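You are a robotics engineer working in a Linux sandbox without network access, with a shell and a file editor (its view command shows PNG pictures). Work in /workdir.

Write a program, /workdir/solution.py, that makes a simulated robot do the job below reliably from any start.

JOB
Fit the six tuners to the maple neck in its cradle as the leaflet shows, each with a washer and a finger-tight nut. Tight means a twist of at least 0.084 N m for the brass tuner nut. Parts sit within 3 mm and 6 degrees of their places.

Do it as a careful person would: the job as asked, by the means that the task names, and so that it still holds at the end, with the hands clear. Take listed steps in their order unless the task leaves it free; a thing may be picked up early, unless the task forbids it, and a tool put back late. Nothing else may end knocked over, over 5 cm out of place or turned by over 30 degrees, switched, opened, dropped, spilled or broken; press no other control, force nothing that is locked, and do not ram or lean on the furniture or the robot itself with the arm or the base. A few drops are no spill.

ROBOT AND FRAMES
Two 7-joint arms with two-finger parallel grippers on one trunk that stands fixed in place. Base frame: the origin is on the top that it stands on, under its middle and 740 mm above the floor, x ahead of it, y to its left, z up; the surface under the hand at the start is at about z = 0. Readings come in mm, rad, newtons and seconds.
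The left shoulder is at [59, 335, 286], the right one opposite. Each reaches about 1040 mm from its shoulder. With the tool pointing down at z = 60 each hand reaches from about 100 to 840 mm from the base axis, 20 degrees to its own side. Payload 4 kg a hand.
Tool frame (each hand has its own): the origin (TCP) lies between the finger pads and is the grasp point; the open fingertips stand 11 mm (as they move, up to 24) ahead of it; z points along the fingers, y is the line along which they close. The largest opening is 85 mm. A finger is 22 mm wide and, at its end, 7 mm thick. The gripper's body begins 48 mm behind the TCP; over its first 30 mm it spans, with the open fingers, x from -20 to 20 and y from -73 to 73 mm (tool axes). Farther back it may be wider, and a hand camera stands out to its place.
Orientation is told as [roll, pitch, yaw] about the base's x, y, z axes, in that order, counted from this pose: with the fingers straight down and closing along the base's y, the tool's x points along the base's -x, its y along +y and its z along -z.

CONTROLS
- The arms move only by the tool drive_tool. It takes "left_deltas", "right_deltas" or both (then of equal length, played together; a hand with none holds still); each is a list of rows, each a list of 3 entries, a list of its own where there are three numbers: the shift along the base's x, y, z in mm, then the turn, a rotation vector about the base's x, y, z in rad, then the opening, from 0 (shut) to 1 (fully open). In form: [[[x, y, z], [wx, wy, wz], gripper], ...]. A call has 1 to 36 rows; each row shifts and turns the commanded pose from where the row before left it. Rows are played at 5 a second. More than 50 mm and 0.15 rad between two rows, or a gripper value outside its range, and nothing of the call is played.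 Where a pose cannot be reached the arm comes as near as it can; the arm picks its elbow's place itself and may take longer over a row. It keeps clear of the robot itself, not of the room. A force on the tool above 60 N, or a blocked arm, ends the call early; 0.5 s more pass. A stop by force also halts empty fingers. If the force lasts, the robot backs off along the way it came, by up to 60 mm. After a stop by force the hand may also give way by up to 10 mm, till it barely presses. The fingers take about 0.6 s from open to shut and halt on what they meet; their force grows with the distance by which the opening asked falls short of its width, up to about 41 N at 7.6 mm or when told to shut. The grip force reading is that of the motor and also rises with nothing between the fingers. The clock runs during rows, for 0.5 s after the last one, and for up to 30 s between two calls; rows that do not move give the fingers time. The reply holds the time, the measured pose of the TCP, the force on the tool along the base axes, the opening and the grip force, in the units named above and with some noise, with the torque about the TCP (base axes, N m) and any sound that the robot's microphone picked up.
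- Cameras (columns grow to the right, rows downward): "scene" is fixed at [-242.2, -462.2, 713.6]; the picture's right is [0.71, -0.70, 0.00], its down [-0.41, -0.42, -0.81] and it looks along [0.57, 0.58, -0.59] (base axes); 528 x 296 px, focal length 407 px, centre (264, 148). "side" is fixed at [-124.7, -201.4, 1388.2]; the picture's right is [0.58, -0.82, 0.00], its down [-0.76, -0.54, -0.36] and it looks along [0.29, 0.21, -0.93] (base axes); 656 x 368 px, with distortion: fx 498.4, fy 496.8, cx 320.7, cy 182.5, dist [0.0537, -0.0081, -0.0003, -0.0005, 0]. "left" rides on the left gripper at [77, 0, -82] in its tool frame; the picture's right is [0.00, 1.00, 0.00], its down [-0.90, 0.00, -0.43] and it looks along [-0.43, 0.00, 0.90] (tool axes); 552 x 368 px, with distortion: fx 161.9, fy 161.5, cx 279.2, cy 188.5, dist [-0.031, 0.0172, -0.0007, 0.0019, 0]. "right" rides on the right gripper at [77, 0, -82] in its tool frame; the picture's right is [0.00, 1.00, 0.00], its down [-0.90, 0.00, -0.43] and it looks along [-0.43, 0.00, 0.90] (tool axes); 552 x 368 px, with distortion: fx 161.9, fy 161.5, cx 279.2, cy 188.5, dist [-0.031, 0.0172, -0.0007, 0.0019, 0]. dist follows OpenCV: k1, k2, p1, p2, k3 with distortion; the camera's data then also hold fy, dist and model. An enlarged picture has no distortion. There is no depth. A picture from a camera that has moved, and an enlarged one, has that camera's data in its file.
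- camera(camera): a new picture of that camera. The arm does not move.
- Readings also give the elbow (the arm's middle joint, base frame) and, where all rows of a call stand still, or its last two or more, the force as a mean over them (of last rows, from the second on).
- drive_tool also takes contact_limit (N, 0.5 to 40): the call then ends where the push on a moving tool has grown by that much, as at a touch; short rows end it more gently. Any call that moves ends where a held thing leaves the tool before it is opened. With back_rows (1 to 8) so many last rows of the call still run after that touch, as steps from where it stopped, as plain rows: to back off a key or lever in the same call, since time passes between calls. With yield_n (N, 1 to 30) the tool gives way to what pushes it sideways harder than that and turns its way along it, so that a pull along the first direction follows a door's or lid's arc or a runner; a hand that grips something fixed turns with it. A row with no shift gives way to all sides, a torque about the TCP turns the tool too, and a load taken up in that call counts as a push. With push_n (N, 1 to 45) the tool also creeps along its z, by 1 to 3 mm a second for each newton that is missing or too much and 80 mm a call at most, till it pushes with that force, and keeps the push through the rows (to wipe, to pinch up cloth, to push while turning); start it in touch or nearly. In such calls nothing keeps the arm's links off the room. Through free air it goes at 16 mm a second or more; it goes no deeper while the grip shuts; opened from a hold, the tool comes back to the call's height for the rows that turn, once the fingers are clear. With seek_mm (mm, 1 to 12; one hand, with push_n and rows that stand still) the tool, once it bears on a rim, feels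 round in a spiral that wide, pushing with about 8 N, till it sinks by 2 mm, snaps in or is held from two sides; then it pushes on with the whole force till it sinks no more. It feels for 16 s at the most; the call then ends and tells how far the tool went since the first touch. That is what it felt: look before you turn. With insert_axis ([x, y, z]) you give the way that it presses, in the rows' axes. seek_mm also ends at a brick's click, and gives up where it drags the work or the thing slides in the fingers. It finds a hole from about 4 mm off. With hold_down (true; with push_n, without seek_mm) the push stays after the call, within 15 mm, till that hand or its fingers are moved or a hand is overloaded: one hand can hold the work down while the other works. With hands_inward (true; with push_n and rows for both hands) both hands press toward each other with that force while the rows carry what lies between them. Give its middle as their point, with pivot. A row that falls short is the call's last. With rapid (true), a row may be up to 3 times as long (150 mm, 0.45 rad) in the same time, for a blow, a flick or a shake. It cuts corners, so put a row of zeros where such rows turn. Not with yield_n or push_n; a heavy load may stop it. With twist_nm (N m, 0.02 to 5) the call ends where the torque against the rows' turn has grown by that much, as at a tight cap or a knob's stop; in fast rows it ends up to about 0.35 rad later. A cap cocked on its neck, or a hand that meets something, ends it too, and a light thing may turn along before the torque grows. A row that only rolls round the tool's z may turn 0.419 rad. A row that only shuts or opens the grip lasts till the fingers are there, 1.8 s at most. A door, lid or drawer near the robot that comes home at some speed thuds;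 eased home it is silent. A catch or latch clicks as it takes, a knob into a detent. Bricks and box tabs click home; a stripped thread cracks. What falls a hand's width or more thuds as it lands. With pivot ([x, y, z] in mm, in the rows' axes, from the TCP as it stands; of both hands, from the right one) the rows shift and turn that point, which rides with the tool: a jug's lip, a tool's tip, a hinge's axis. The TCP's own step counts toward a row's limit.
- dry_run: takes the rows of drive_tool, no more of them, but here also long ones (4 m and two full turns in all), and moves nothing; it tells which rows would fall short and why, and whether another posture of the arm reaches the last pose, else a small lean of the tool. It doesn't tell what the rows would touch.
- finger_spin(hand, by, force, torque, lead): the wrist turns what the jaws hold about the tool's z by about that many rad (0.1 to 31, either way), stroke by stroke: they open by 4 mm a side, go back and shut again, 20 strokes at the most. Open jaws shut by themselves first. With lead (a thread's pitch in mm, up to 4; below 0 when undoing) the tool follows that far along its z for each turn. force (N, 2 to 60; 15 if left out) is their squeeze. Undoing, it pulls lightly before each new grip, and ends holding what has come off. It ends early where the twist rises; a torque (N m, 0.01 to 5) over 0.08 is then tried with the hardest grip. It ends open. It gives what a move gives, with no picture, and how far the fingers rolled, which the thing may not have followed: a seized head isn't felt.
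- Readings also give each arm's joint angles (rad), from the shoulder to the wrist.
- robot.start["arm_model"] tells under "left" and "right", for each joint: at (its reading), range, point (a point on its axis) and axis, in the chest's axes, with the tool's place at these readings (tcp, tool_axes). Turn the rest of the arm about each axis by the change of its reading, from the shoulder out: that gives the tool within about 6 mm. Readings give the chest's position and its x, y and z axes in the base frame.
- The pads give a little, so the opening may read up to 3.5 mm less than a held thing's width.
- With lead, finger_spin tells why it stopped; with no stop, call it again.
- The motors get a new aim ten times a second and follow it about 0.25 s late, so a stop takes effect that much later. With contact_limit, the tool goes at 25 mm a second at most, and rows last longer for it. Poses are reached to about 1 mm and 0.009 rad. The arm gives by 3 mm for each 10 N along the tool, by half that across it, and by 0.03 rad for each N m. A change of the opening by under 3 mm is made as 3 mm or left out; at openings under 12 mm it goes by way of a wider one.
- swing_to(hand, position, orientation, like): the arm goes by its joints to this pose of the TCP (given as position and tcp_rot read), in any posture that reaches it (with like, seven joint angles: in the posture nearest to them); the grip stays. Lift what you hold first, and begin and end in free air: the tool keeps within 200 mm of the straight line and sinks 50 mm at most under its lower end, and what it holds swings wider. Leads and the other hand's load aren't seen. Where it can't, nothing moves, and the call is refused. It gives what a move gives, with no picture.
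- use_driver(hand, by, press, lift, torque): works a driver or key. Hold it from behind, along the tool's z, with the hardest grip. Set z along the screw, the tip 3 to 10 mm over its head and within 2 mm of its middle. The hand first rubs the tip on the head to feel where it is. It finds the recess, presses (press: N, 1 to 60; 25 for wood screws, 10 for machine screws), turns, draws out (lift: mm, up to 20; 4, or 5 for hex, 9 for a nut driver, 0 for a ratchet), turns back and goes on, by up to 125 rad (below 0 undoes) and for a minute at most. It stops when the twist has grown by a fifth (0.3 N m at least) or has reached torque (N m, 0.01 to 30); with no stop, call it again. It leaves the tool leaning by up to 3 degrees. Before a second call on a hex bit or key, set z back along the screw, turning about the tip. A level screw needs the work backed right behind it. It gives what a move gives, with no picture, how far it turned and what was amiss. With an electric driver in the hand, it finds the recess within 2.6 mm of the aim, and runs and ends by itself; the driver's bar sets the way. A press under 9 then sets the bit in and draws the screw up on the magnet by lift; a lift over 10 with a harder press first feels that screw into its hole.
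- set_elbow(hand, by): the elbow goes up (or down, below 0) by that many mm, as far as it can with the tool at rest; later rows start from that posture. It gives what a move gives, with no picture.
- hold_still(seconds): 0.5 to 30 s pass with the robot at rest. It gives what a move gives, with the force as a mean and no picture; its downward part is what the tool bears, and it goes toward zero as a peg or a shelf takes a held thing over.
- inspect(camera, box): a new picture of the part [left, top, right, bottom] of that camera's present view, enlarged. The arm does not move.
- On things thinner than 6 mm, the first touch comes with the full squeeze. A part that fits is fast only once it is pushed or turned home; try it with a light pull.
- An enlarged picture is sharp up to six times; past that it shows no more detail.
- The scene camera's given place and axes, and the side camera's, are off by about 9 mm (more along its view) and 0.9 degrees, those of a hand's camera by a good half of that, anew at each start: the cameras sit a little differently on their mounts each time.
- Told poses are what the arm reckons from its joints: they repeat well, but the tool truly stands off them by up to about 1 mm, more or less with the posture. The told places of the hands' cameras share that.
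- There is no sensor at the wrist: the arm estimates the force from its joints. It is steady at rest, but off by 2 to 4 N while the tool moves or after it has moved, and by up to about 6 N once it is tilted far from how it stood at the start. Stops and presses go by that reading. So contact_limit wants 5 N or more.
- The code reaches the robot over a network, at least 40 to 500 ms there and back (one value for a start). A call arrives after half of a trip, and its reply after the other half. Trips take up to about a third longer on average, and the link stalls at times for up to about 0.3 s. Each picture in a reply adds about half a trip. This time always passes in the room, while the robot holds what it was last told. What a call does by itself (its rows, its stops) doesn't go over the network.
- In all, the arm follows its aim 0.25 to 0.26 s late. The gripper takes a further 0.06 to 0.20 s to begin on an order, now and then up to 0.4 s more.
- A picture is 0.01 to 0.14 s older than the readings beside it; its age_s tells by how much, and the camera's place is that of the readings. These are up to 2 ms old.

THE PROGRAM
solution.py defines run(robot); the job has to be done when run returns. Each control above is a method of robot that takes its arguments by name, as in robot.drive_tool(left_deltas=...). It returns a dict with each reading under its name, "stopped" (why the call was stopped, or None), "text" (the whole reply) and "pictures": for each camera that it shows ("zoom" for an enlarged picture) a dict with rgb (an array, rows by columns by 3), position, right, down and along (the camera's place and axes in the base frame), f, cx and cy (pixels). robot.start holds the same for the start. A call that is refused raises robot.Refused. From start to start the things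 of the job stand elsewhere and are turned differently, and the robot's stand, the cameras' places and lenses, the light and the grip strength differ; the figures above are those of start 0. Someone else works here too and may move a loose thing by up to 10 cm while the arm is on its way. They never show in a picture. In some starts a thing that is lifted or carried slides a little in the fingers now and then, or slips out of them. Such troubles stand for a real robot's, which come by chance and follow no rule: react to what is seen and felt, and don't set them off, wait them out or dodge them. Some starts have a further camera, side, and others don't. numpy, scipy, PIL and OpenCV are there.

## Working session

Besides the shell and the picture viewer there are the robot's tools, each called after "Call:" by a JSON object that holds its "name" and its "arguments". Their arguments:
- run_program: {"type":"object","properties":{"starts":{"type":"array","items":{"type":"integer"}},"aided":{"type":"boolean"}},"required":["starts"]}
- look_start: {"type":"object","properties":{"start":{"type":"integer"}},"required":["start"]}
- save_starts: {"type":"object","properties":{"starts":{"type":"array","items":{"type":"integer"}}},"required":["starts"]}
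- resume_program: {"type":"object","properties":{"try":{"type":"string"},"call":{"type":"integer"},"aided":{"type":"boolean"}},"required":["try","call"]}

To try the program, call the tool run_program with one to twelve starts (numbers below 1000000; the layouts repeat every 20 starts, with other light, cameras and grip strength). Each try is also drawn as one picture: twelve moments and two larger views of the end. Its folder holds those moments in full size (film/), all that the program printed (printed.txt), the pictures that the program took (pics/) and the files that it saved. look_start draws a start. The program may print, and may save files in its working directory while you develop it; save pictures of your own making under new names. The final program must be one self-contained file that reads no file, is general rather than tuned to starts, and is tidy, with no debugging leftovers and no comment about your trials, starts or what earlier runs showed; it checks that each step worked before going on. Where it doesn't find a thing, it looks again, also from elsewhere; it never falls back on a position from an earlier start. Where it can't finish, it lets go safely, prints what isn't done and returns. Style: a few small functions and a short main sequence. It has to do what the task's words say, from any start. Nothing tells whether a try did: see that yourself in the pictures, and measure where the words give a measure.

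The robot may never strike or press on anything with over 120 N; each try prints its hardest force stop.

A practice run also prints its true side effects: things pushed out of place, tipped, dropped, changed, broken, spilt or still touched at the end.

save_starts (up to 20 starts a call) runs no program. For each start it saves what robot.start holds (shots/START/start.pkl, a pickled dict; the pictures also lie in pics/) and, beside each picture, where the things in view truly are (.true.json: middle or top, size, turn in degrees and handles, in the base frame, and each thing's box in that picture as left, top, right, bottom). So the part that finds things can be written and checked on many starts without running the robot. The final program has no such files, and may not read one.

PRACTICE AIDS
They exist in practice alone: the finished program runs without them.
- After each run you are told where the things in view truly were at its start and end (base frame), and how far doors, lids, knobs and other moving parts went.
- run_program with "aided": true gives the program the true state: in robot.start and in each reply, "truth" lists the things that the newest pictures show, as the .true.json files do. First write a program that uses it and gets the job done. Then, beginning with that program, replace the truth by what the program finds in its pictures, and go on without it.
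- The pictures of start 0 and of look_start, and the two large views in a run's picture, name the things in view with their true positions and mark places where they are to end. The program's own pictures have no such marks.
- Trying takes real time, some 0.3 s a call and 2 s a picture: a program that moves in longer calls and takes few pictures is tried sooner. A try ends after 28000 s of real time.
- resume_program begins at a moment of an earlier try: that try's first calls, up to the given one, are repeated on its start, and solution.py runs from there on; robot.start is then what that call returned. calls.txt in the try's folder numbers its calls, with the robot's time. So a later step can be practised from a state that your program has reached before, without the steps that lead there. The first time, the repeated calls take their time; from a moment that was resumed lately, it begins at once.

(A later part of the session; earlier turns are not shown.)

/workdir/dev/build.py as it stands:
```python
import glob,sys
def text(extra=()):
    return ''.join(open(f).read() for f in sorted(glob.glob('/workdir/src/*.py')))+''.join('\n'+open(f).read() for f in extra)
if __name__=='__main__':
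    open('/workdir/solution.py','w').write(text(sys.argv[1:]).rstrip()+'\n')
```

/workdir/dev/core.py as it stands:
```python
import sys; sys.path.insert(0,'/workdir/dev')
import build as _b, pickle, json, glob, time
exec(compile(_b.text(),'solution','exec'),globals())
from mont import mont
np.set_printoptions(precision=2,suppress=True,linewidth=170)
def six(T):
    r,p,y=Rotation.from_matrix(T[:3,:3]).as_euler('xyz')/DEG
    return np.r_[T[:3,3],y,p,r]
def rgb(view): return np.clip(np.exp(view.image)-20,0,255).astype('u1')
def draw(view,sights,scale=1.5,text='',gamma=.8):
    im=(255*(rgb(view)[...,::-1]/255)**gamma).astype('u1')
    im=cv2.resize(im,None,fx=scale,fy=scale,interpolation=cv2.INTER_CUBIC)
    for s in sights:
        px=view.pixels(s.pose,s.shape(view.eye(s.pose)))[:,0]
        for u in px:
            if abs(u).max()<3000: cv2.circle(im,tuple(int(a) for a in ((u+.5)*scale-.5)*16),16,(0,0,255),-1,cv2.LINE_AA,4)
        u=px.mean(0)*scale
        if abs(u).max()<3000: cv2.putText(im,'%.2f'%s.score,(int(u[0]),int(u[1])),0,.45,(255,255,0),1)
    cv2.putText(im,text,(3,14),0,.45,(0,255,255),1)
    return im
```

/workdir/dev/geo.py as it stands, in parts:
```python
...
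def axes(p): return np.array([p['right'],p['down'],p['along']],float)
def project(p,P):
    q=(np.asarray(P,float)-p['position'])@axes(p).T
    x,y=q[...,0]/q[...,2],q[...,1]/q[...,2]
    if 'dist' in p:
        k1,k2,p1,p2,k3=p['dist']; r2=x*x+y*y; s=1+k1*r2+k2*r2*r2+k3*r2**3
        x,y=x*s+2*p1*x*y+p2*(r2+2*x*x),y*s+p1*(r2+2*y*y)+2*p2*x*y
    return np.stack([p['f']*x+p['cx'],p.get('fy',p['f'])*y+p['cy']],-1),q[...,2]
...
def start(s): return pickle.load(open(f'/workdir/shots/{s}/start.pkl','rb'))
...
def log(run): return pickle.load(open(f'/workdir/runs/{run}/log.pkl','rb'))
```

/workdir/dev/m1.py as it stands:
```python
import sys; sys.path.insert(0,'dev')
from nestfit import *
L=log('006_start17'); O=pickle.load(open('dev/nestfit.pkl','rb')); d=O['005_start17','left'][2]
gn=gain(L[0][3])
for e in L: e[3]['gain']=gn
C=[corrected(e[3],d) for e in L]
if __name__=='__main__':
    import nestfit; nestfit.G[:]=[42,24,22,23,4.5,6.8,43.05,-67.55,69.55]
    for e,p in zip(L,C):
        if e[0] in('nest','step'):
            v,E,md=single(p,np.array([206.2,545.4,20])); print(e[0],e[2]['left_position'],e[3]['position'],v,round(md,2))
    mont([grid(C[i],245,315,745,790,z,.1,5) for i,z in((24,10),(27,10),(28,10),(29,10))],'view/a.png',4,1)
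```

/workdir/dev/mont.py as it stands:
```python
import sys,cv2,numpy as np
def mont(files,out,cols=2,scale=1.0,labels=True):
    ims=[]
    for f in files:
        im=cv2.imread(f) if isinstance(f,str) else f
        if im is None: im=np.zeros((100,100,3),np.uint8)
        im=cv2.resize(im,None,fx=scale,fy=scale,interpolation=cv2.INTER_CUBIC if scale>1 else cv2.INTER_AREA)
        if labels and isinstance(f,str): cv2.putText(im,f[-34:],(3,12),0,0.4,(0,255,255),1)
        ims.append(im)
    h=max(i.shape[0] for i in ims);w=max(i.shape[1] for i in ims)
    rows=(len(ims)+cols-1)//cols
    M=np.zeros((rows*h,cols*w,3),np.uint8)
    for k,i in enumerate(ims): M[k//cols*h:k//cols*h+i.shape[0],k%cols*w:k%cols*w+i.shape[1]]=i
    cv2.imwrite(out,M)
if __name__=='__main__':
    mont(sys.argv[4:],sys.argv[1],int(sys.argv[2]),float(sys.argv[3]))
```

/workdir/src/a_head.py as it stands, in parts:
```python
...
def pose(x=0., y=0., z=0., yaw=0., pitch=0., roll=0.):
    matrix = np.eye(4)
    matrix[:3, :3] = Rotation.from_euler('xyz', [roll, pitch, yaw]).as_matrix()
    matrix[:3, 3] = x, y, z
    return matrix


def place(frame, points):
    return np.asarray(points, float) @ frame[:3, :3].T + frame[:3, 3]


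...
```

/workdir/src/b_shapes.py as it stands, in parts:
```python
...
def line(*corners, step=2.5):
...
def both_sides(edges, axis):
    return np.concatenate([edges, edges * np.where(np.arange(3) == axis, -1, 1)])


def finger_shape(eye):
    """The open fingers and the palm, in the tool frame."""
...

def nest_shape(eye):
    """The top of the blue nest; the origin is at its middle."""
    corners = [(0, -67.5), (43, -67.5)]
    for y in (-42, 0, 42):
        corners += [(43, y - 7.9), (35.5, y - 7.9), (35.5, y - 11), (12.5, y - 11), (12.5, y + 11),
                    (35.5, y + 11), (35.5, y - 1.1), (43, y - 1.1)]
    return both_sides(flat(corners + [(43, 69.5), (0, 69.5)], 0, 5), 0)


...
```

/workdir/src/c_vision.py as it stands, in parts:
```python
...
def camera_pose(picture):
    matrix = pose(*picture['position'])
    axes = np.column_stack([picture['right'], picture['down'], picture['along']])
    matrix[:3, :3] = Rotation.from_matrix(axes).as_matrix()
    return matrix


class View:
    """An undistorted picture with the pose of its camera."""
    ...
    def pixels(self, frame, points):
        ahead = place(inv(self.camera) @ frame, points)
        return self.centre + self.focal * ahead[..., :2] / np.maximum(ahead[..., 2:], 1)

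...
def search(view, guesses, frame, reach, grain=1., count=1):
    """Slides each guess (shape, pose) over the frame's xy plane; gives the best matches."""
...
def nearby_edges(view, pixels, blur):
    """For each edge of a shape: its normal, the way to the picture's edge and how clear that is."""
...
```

View /workdir/view/a.png

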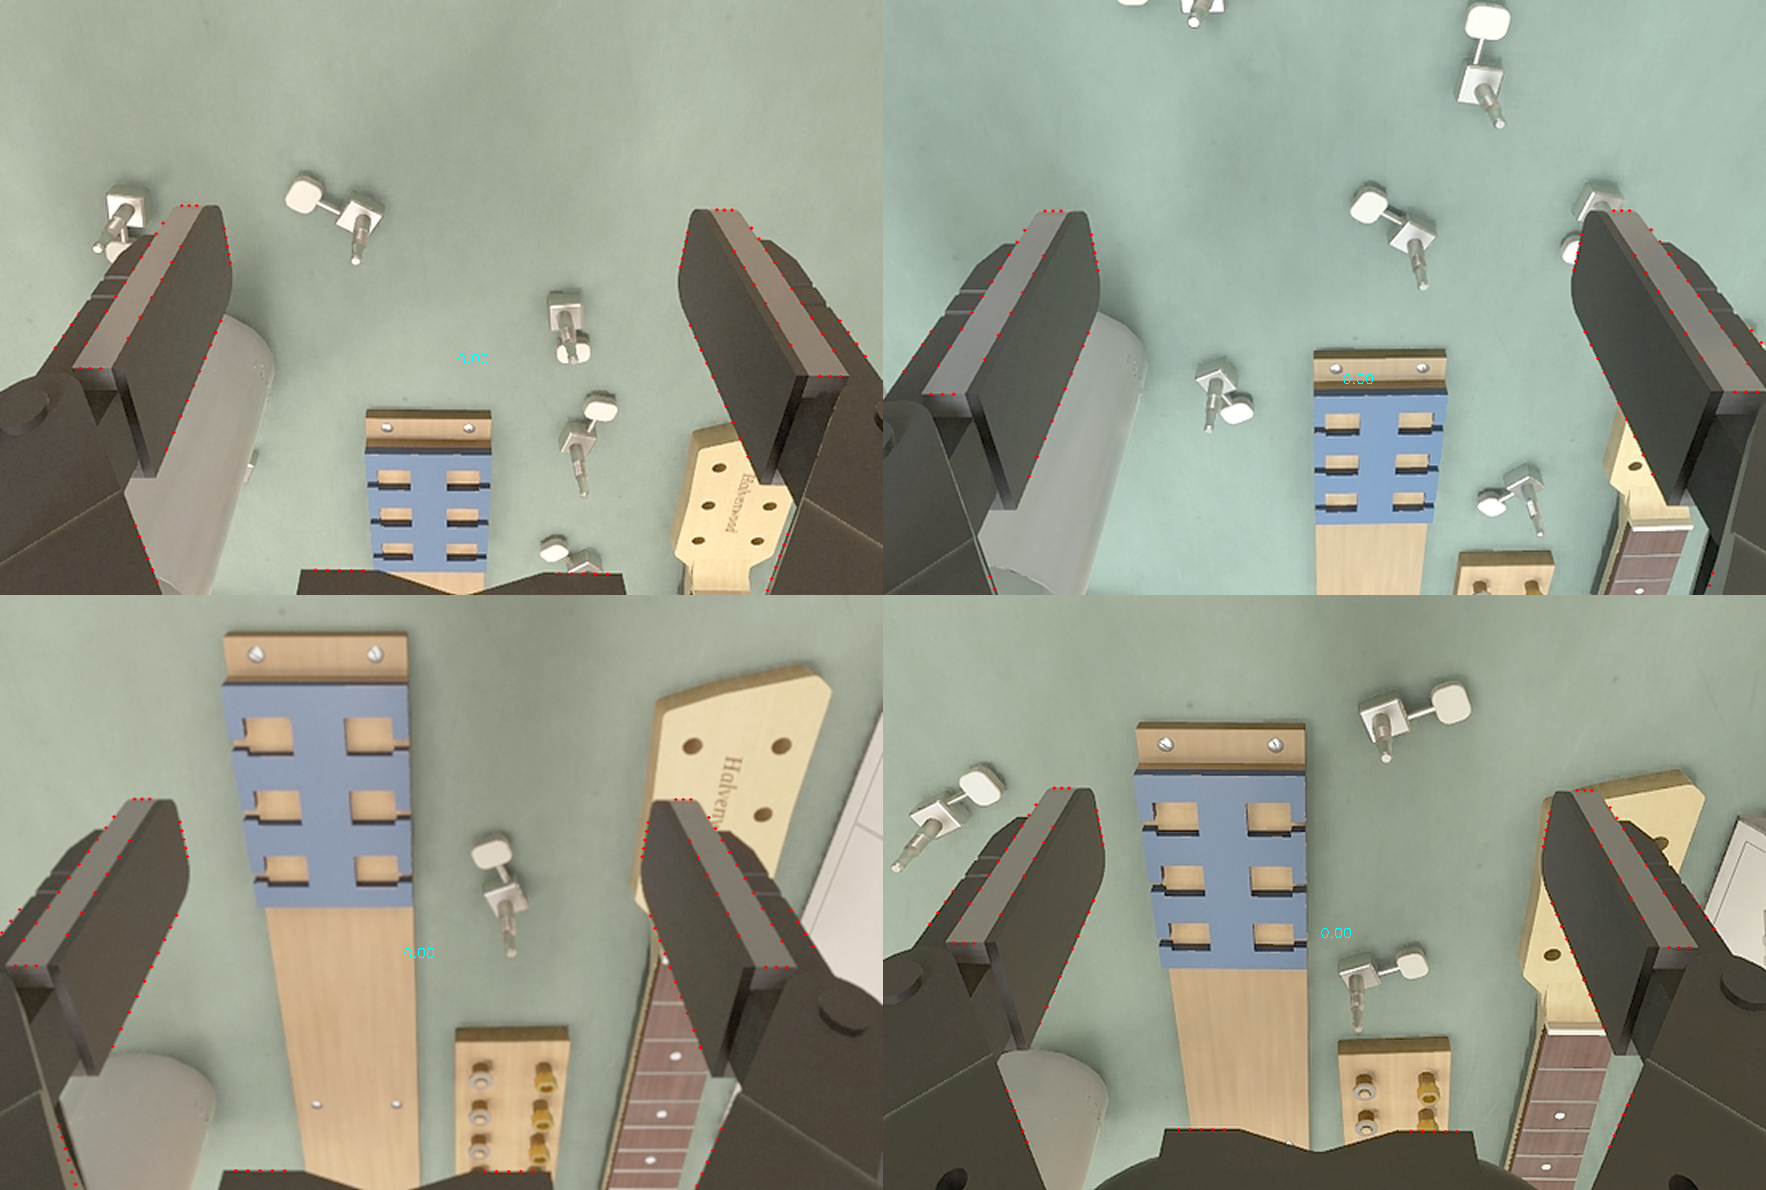

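```bash
cd /workdir && cat > dev/t2.py <<'E'
from core import *
import fing
from scipy.optimize import least_squares
I=np.eye(4)
def model(g):
    a,b,t,u,o,fy,tz,px,pz,w,ox=g
    return both_sides(np.concatenate([
        L((w,a,t),(w,b,t),3),L((w,b,5),(w,b,-26),10),L((w,b,u),(w,a,u),4),L((w,a,0),(w,a,-26),6),
        L((ox,o,-16),(ox,o,-26),4),L((-w,fy,4),(-w,fy,-26),10),L((6,fy,tz),(-6,fy,tz),4),
        L((px,8,pz),(px,14.5,pz),6),L((px,0,pz-2),(px,7,pz),1)[:0]]),1)
def L(a,b,n): return line(a,b,step=norm(np.subtract(a,b))/n)
g0=np.array([44.2,49.5,7.1,-27.1,53.2,42.5,9.6,12.3,-50.4,10.6,10.6])
V=[View(E['open'][0],I) for _,_,E in fing.D]
def run(g0):
    g=g0.copy(); d=np.zeros((len(V),6))
    for blur in (4,3,2,1.5,1,1,1):
        E=[]
        for v,dd in zip(V,d):
            px=v.pixels(v.camera@pose(*dd)@inv(v.camera),model(g)); n,o,w=nearby_edges(v,px,blur); E.append((px[:,0]+n*o[:,None],n,w))
        def res(x):
            g=x[:len(g0)]; d=x[len(g0):].reshape(-1,6)
            return np.concatenate([((v.pixels(v.camera@pose(*dd)@inv(v.camera),model(g)[:,0])-q)*n).sum(1)*np.sqrt(w)/.3 for v,dd,(q,n,w) in zip(V,d,E)]+[(d/[.3,.3,.5,.003,.002,.002]).ravel(),(g-g0)/4])
        s=least_squares(res,np.r_[g,d.ravel()],loss='soft_l1'); g=s.x[:len(g0)]; d=s.x[len(g0):].reshape(-1,6)
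    print(g); print(np.c_[d[:,:3],d[:,3:]*1000]); 
    print(np.mean([r for r in s.fun[:len(V)*len(model(g))].reshape(len(V),-1)],0)*.3)
    return g,d
g,d=run(g0)
E
python3 dev/t2.py
```

```text
[ 44.321  49.537   7.229 -27.034  55.764  42.851  10.41   10.148 -49.172  10.928   7.582]
[[-0.119 -0.212  0.347 -0.48   0.542 -0.633]
 [-0.093 -0.018 -0.368  0.252  0.427  0.067]
 [ 0.009  0.038  0.013 -1.036  0.916 -0.365]
 [ 0.182 -0.202  0.177 -0.503  0.687 -3.005]
 [-0.145  0.257  0.02   0.359 -0.318 -1.09 ]
 [-0.302  0.219 -0.073 -1.476  1.043  0.294]
 [ 0.349 -0.084 -0.135 -0.789 -3.27  -0.623]]
[ 0.016  0.044 -0.067 -0.399 -0.059 -0.081 -0.057 -0.042  0.076  0.128 -0.141  0.062 -0.052  0.1    0.052  0.045 -0.13  -0.121 -0.053  0.034 -0.043  0.029  0.07   0.043
  0.033  0.05  -0.021 -0.049  0.132  0.033  0.091  0.035 -0.09  -0.077 -0.027  0.139  0.133 -0.11  -0.066  0.137 -0.055  0.012 -0.089 -0.04  -0.     0.021  0.069  0.101
 -0.004 -0.046  0.296 -0.339 -0.066  0.046 -0.077 -0.166 -0.033  0.015  0.054  0.031 -0.052 -0.008  0.083  0.084  0.022  0.062 -0.045 -0.045 -0.18  -0.106 -0.004 -0.011
  0.025 -0.038 -0.014  0.09  -0.022 -0.043 -0.044  0.157  0.097  0.215  0.071  0.158 -0.065  0.022 -0.049  0.079 -0.065 -0.095 -0.061  0.035 -0.06   0.098]
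```

```bash
cd /workdir && python3 - <<'E'
import re
s=open('src/b_shapes.py').read()
a=s.index('    return both_sides(np.concatenate([\n        line((11, 43.4'); b=s.index('def nest_shape')
s=s[:a]+'''    side = [(10.93, y, z) for y, z in ((44.3, 0), (44.3, -27.03), (49.54, -27.03), (49.54, 7.23), (44.3, 7.23))]
    return both_sides(np.concatenate([
        line(*side[:2], step=4), line(*side[1:3], step=1.3), line(*side[2:4], step=3), line(*side[3:], step=1.7),
        line((7.6, 55.77, -16), (7.6, 55.77, -26)),
        line((-10.93, 42.85, 4), (-10.93, 42.85, -26), step=3),
        line((6, 42.85, 10.4), (-6, 42.85, 10.4), step=3),
        line((10.15, 8, -49.17), (10.15, 14.5, -49.17), step=1.1)]), 1)


'''+s[b:]
open('src/b_shapes.py','w').write(s)
E
cat > dev/t3.py <<'E'
from core import *
import fing, geo
I=np.eye(4)
def calibrate(pic,mount):
    view=View(pic,I)
    def shape(eye): return place(inv(mount),finger_shape(eye))
    g=[(shape,view.camera@pose(z=z)) for z in np.arange(-25,26,1.5)]
    S=search(view,g,view.camera@pose(z=95),14,.7)[0]
    F=fit(view,shape,S.pose,np.array([4,4,4,.012,.012,.012]),2)
    return inv(F.pose)@view.camera,S,F,view
ims=[]
for s in (11,3,5,7,4,18,1,17):
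    run='005_start%d'%s; L=geo.log(run); st=geo.start(s)
    N=[float(a) for a in open(f'runs/{run}/printed.txt').read().split('[')[1].split(']')[0].split()]
    for h in('left','right'):
        tool=pose(*st[h+'_position'],*st[h+'_tcp_rot'][::-1])@pose(pitch=np.pi); mount=inv(tool)@camera_pose(st['pictures'][h])
        p=[e[3] for e in L if e[0]=='open' and e[1]==h][0]
        c,S,F,v=calibrate(p,mount); ims.append(draw(v,[F],.8,gamma=.6))
        P=[]
        for e in L:
            if e[0]=='nest' and e[1]==h:
                v=View(e[3],c); f=pose(N[0],N[1],20); a=search(v,[(nest_shape,f)],f,30)[0]; b=fit(v,nest_shape,a.pose,np.array([3,3,0,.05,0,0])); b2=fit(v,nest_shape,a.pose,np.array([3,3,3,.05,.02,.02]))
                if b2.score>.6: P.append(np.r_[six(b.pose)[[0,1,3]],six(b2.pose)[:3],b.score,norm(v.eye(b.pose))])
        P=np.array(P)
        print(s,h,'%.2f %.2f'%(S.score,F.score),six(c),six(mount)[:3],len(P),*((P.mean(0)[[0,1,2,5]],P.std(0)[:6],P[:,6].min().round(2)) if len(P) else ()))
mont(ims,'view/a.png',4,1)
E
python3 dev/t3.py
```

```text
11 left 0.80 0.95 [-1.681 -1.35  -3.773 -0.315 -0.487  0.357] [ 76.836  -0.036 -81.954] 7 [206.908 195.872  -0.02   20.68 ] [0.471 0.437 0.031 0.454 0.332 0.218] 0.75
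11 right 0.78 0.95 [ 1.381 -2.613 -6.256  0.411  0.225 -0.276] [ 77.066   0.728 -82.245] 14 [205.582 196.034  -0.216  19.833] [0.581 0.86  0.033 0.586 0.8   0.321] 0.79
3 left 0.66 0.91 [-3.349 -0.917  3.195 -0.189  0.412  0.169] [ 77.     -0.028 -82.   ] 7 [256.918 245.831   0.103  20.07 ] [0.604 0.67  0.018 0.42  0.601 0.552] 0.79
3 right 0.85 0.90 [-2.894 -0.974 -2.01   0.043  0.163  0.075] [ 77.9  -0.7 -82.5] 13 [256.929 244.782   0.084  20.124] [0.381 0.814 0.028 0.371 0.815 0.382] 0.72
5 left 0.69 0.83 [ 0.633 -4.199 -1.535 -0.024 -0.112 -0.26 ] [ 76.8     0.277 -81.8  ] 7 [257.883 245.866   0.053  18.487] [1.218 2.106 0.15  1.268 1.851 0.373] 0.56
5 right 0.84 0.90 [  0.965   1.583 -20.273   0.106   0.213   0.276] [ 73.249  -1.2   -75.447] 13 [257.686 244.74    0.058  20.005] [1.084 1.376 0.042 1.076 1.35  0.245] 0.75
7 left 0.58 0.96 [ 0.342 -2.745 10.87  -0.448 -0.198  0.117] [ 77.028  -0.1   -81.793] 7 [255.652 245.016  -0.002  20.309] [0.458 0.691 0.028 0.44  0.666 0.305] 0.77
7 right 0.79 0.96 [ 3.509  0.529 -7.335  0.112  0.272  0.126] [ 76.199   0.752 -82.5  ] 13 [256.82  246.657  -0.02   20.234] [0.753 1.157 0.031 0.777 1.103 0.342] 0.78
4 left 0.70 0.96 [ 5.202 -0.742 -1.854 -0.1   -0.059  0.224] [ 77.1    -0.154 -82.2  ] 15 [207.105 595.27   -0.075  19.692] [0.354 0.385 0.025 0.345 0.327 0.261] 0.77
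4 right 0.61 0.93 [ 3.249  4.784  7.78   0.047 -0.029  0.096] [ 76.335   0.7   -82.553] 0
18 left 0.83 0.90 [ 1.641 -1.546 -2.538  0.012  0.32  -0.063] [ 76.6     0.183 -82.3  ] 15 [206.409 595.306   0.316  19.637] [0.761 0.731 0.042 0.76  0.654 0.297] 0.7
18 right 0.79 0.95 [ 0.637  3.236  1.62   0.045 -0.033 -0.154] [ 77.935  -0.5   -82.556] 0
1 left 0.60 0.93 [ 2.361 -2.987  8.059  0.068  0.368  0.052] [ 76.882   0.364 -82.023] 14 [205.666 545.399  -0.124  19.778] [0.394 0.445 0.027 0.411 0.428 0.434] 0.81
1 right 0.66 0.95 [ 2.971  0.445  6.845  0.119 -0.149  0.179] [ 76.4  -0.5 -82.4] 0
17 left 0.81 0.91 [ 0.431 -0.122 -6.395 -0.277 -0.217  0.015] [ 76.864   0.1   -81.746] 14 [206.012 545.311  -0.007  20.12 ] [0.328 0.198 0.025 0.274 0.182 0.358] 0.84
17 right 0.85 0.95 [ 1.915  0.124 -0.548  0.289  0.031  0.095] [ 76.402  -0.847 -82.3  ] 0
```

```bash
cd /workdir && cat > dev/t4.py <<'E'
from core import *
import geo
for s in (11,3,5,7,18):
    run='005_start%d'%s; L=geo.log(run); st=geo.start(s)
    for h in('left','right'):
        M=lambda r,p:inv(pose(*r[h+'_position'],*r[h+'_tcp_rot'][::-1])@pose(pitch=np.pi))@camera_pose(p)
        m0=M(st,st['pictures'][h]); A=np.array([six(inv(m0)@M(e[2],e[3])) for e in L if e[1]==h])
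        print(s,h,six(m0),A.mean(0),A.std(0),st['pictures'][h]['f'],st['pictures'][h]['cx'],st['pictures'][h]['cy'])
E
python3 dev/t4.py
```

```text
11 left [ 76.84  -0.04 -81.95  89.98  -0.05 -25.48] [-0.01 -0.15 -0.08  0.06  0.05 -0.02] [0.2  0.11 0.17 0.04 0.03 0.03] 161.9 279.2 188.5
11 right [ 77.07   0.73 -82.25  89.94   0.05 -25.54] [-0.63 -0.27 -0.26  0.02 -0.08  0.05] [0.66 0.41 0.23 0.03 0.03 0.04] 161.9 279.2 188.5
3 left [ 77.    -0.03 -82.    90.04   0.11 -25.51] [-0.06  0.08  0.09 -0.05 -0.09  0.02] [0.16 0.16 0.24 0.06 0.03 0.04] 161.9 279.2 188.5
3 right [ 77.9   -0.7  -82.5   90.04   0.02 -25.54] [ 0.15  0.98  0.52 -0.03 -0.    0.05] [0.37 0.59 0.33 0.03 0.03 0.03] 161.9 279.2 188.5
5 left [ 76.8    0.28 -81.8   89.99  -0.09 -25.46] [-0.26 -0.01 -0.18  0.02  0.08 -0.03] [0.13 0.17 0.13 0.05 0.06 0.08] 161.9 279.2 188.5
5 right [ 73.25  -1.2  -75.45  89.99  -0.13 -25.48] [ 0.78  0.17  0.33  0.04  0.12 -0.06] [0.65 0.67 0.38 0.04 0.06 0.07] 161.9 279.2 188.5
7 left [ 77.03  -0.1  -81.79  89.95  -0.06 -25.52] [ 0.06  0.07 -0.12  0.07  0.03  0.03] [0.15 0.21 0.11 0.03 0.03 0.04] 161.9 279.2 188.5
7 right [ 76.2    0.75 -82.5   90.03  -0.   -25.48] [-0.2  -0.72 -0.25 -0.05 -0.01 -0.03] [0.4  0.67 0.41 0.04 0.03 0.05] 161.9 279.2 188.5
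18 left [ 76.6    0.18 -82.3   90.03  -0.02 -25.44] [-0.18 -0.39  0.17 -0.03  0.04 -0.07] [0.14 0.16 0.14 0.04 0.03 0.04] 161.9 279.2 188.5
18 right [ 77.94  -0.5  -82.56  90.     0.   -25.4 ] [-0.33  1.72  0.71  0.05 -0.09 -0.06] [0.05 0.04 0.02 0.   0.   0.  ] 161.9 279.2 188.5
```

```bash
cd /workdir && cat > dev/t3.py <<'E'
from core import *
import fing, geo
from scipy.optimize import least_squares
I=np.eye(4)
def calibrate(pic,mount):
    view=View(pic,I)
    def shape(eye): return place(inv(mount),finger_shape(eye))
    g=[(shape,view.camera@pose(z=z)) for z in np.arange(-25,26,1.5)]
    S=search(view,g,view.camera@pose(z=95),14,.7)[0]
    F=fit(view,shape,S.pose,np.array([4,4,4,.012,.012,.012]),2)
    return inv(F.pose)@view.camera,S,F,view
ims=[]
for s in (11,3,5,7,4,18,1,17):
    run='005_start%d'%s; L=geo.log(run); st=geo.start(s)
    N=[float(a) for a in open(f'runs/{run}/printed.txt').read().split('[')[1].split(']')[0].split()]
    for h in('left','right'):
        TP=lambda r:pose(*r[h+'_position'],*r[h+'_tcp_rot'][::-1])@pose(pitch=np.pi)
        mount=inv(TP(st))@camera_pose(st['pictures'][h])
        p=[e[3] for e in L if e[0]=='open' and e[1]==h][0]
        c,S,F,v=calibrate(p,mount); ims.append(draw(v,[F],.8,gamma=.6,text=f'{s} {h}'))
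        for mode in (0,1):
          P=[]
          for e in L:
            if e[0]=='nest' and e[1]==h:
                v=View(e[3],c)
                if mode: v.camera=TP(e[2])@mount@c
                f=pose(N[0],N[1],20); a=search(v,[(nest_shape,f)],f,30)[0]; b=fit(v,nest_shape,a.pose,np.array([3,3,0,.05,0,0])); b2=fit(v,nest_shape,a.pose,np.array([3,3,3,.05,.02,.02]))
                if b2.score>.6: P.append(np.r_[six(b.pose)[[0,1,3]],six(b2.pose)[:3],b.score,norm(v.eye(b.pose)),e[2][h+'_tcp_rot'][2]/DEG])
          P=np.array(P)
          if len(P): print(s,h,mode,len(P),P.mean(0)[[0,1,2,5]],P.std(0)[:6],P[:,6].min().round(2))
          if s==5 and mode: print(P)
mont(ims,'view/a.png',4,1)
E
python3 dev/t3.py
```

```text
11 left 0 7 [206.908 195.872  -0.02   20.68 ] [0.471 0.437 0.031 0.454 0.332 0.218] 0.75
11 left 1 7 [206.844 195.813  -0.028  20.759] [0.359 0.403 0.044 0.349 0.295 0.247] 0.76
11 right 0 14 [205.582 196.034  -0.216  19.833] [0.581 0.86  0.033 0.586 0.8   0.321] 0.79
11 right 1 14 [206.276 195.493  -0.155  19.684] [0.388 0.34  0.037 0.397 0.271 0.295] 0.8
3 left 0 7 [256.918 245.831   0.103  20.07 ] [0.604 0.67  0.018 0.42  0.601 0.552] 0.79
3 left 1 7 [256.694 245.921   0.094  20.122] [0.207 0.484 0.054 0.193 0.429 0.497] 0.83
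3 right 0 13 [256.929 244.782   0.084  20.124] [0.381 0.814 0.028 0.371 0.815 0.382] 0.72
3 right 1 13 [257.01  245.474   0.06   20.162] [0.459 0.274 0.042 0.457 0.268 0.314] 0.72
5 left 0 7 [257.883 245.866   0.053  18.487] [1.218 2.106 0.15  1.268 1.851 0.373] 0.56
5 left 1 7 [258.023 246.256   0.073  18.317] [1.181 1.948 0.145 1.233 1.714 0.188] 0.53
[[ 258.284  247.28     0.245  257.615  247.304   18.249    0.669  241.26    60.103]
 [ 260.12   247.59     0.039  259.921  247.697   18.717    0.773  366.361   39.706]
 [ 258.793  245.349    0.117  258.316  246.003   18.231    0.53   210.624    0.286]
 [ 257.426  244.701   -0.141  256.922  244.814   18.241    0.637  192.79   -90.184]
 [ 256.091  242.748   -0.123  255.784  243.368   18.33     0.685  347.327 -119.805]
 [ 257.255  248.976    0.144  256.601  248.849   18.39     0.769  359.678   99.981]
 [ 258.191  247.148    0.231  257.378  246.854   18.064    0.572  215.271   59.874]]
5 right 0 13 [257.686 244.74    0.058  20.005] [1.084 1.376 0.042 1.076 1.35  0.245] 0.75
5 right 1 13 [257.375 245.536   0.059  20.236] [0.216 0.239 0.044 0.228 0.235 0.267] 0.74
[[ 257.44   245.559   -0.027  257.437  245.545   20.063    0.74   185.267  -90.126]
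 [ 257.432  245.886    0.     257.436  245.852   19.937    0.78   374.578  -90.126]
 [ 257.452  245.525    0.043  257.458  245.534   19.971    0.767  184.604    0.172]
 [ 257.534  245.889    0.058  257.665  245.873   20.494    0.743  267.343    0.172]
 [ 257.552  245.251    0.029  257.618  245.202   20.644    0.757  347.166  -45.206]
 [ 257.158  245.657    0.104  257.145  245.497   20.577    0.781  301.407  -89.897]
 [ 257.298  245.693    0.126  257.353  245.683   20.093    0.758  193.077 -130.004]
 [ 257.095  245.106    0.052  257.113  245.062   20.15     0.806  360.323 -169.825]
 [ 257.416  245.439    0.128  257.432  245.438   20.315    0.755  213.602   29.908]
 [ 257.667  245.489    0.082  257.66   245.484   20.537    0.784  392.966   -0.057]
 [ 257.239  245.201    0.046  257.25   245.251   19.974    0.769  205.94   -70.302]
 [ 257.676  245.791    0.047  257.684  245.773   20.455    0.739  235.288    0.057]
 [ 256.919  245.481    0.084  256.923  245.51    19.855    0.784  260.548   20.111]]
7 left 0 7 [255.652 245.016  -0.002  20.309] [0.458 0.691 0.028 0.44  0.666 0.305] 0.77
7 left 1 7 [256.008 245.015   0.036  20.114] [0.31  0.848 0.047 0.287 0.826 0.323] 0.79
7 right 0 13 [256.82  246.657  -0.02   20.234] [0.753 1.157 0.031 0.777 1.103 0.342] 0.78
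7 right 1 13 [256.767 246.28   -0.064  20.291] [0.596 0.487 0.035 0.613 0.437 0.354] 0.8
4 left 0 15 [207.105 595.27   -0.075  19.692] [0.354 0.385 0.025 0.345 0.327 0.261] 0.77
4 left 1 15 [207.114 595.121  -0.024  19.935] [0.337 0.552 0.041 0.352 0.496 0.254] 0.79
18 left 0 15 [206.409 595.306   0.316  19.637] [0.761 0.731 0.042 0.76  0.654 0.297] 0.7
18 left 1 15 [206.394 595.288   0.288  19.855] [0.707 0.849 0.057 0.7   0.785 0.294] 0.7
1 left 0 14 [205.666 545.399  -0.124  19.778] [0.394 0.445 0.027 0.411 0.428 0.434] 0.81
1 left 1 14 [205.693 545.147  -0.153  19.884] [0.455 0.489 0.044 0.466 0.519 0.384] 0.83
17 left 0 14 [206.012 545.311  -0.007  20.12 ] [0.328 0.198 0.025 0.274 0.182 0.358] 0.84
17 left 1 14 [206.397 545.194  -0.001  19.959] [0.305 0.304 0.044 0.28  0.292 0.392] 0.84
```

View /workdir/view/a.png

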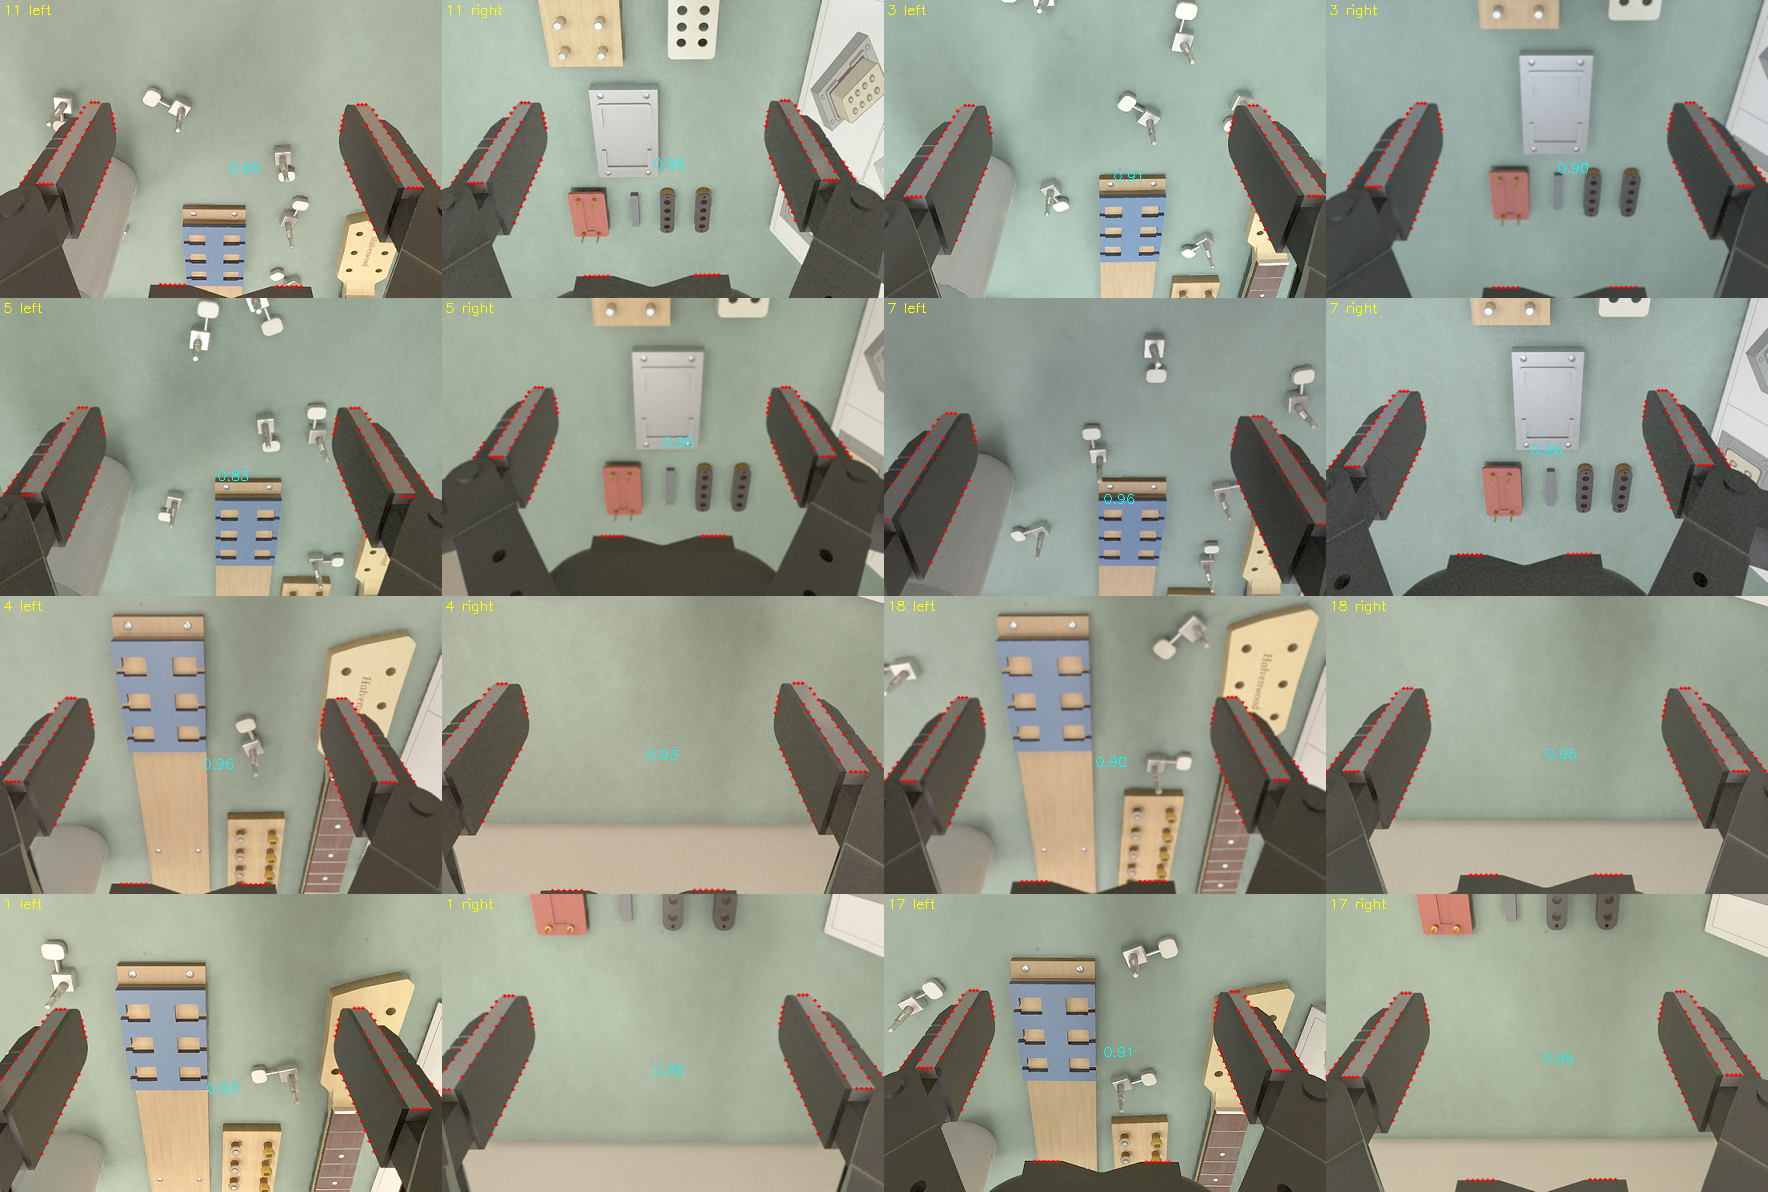

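```bash
cd /workdir
cat > dev/t5.py <<'E'
from core import *
import m1, geo
def tri(obs):
    A=np.zeros((3,3));b=np.zeros(3)
    for p,(u,v) in obs:
        d=geo.axes(p).T@[(u-p['cx'])/p['f'],(v-p['cy'])/p['f'],1]; d/=norm(d); M=np.eye(3)-np.outer(d,d); A+=M; b+=M@p['position']
    return np.linalg.solve(A,b)
C=m1.C
print(tri([(C[31],(97,305)),(C[34],(140,276)),(C[35],(256,311)),(C[32],(504,66))]))
ims=[]
for s in (17,0):
  st=geo.start(s)
  for c in st['pictures']:
    p=st['pictures'][c]; im=cv2.resize(p['rgb'][...,::-1],None,fx=1.4,fy=1.4)
    nx,ny={17:(206,545),0:(208,296)}[s]
    for lean,col in((.25,(0,0,255)),(.4,(255,0,0))):
      P=np.array([(nx+267,ny-25,0),(nx+267+lean*230,ny-25,230),(nx+267+lean*230,ny-375,230),(nx+267,ny-375,0)],float)
      uv=geo.project(p,P)[0]*1.4; cv2.polylines(im,[uv.astype('i4')],True,col,1)
    ims.append(im)
mont(ims,'view/a.png',2,1)
E
python3 dev/t5.py
```

```text
[484.229 577.839   6.547]
```

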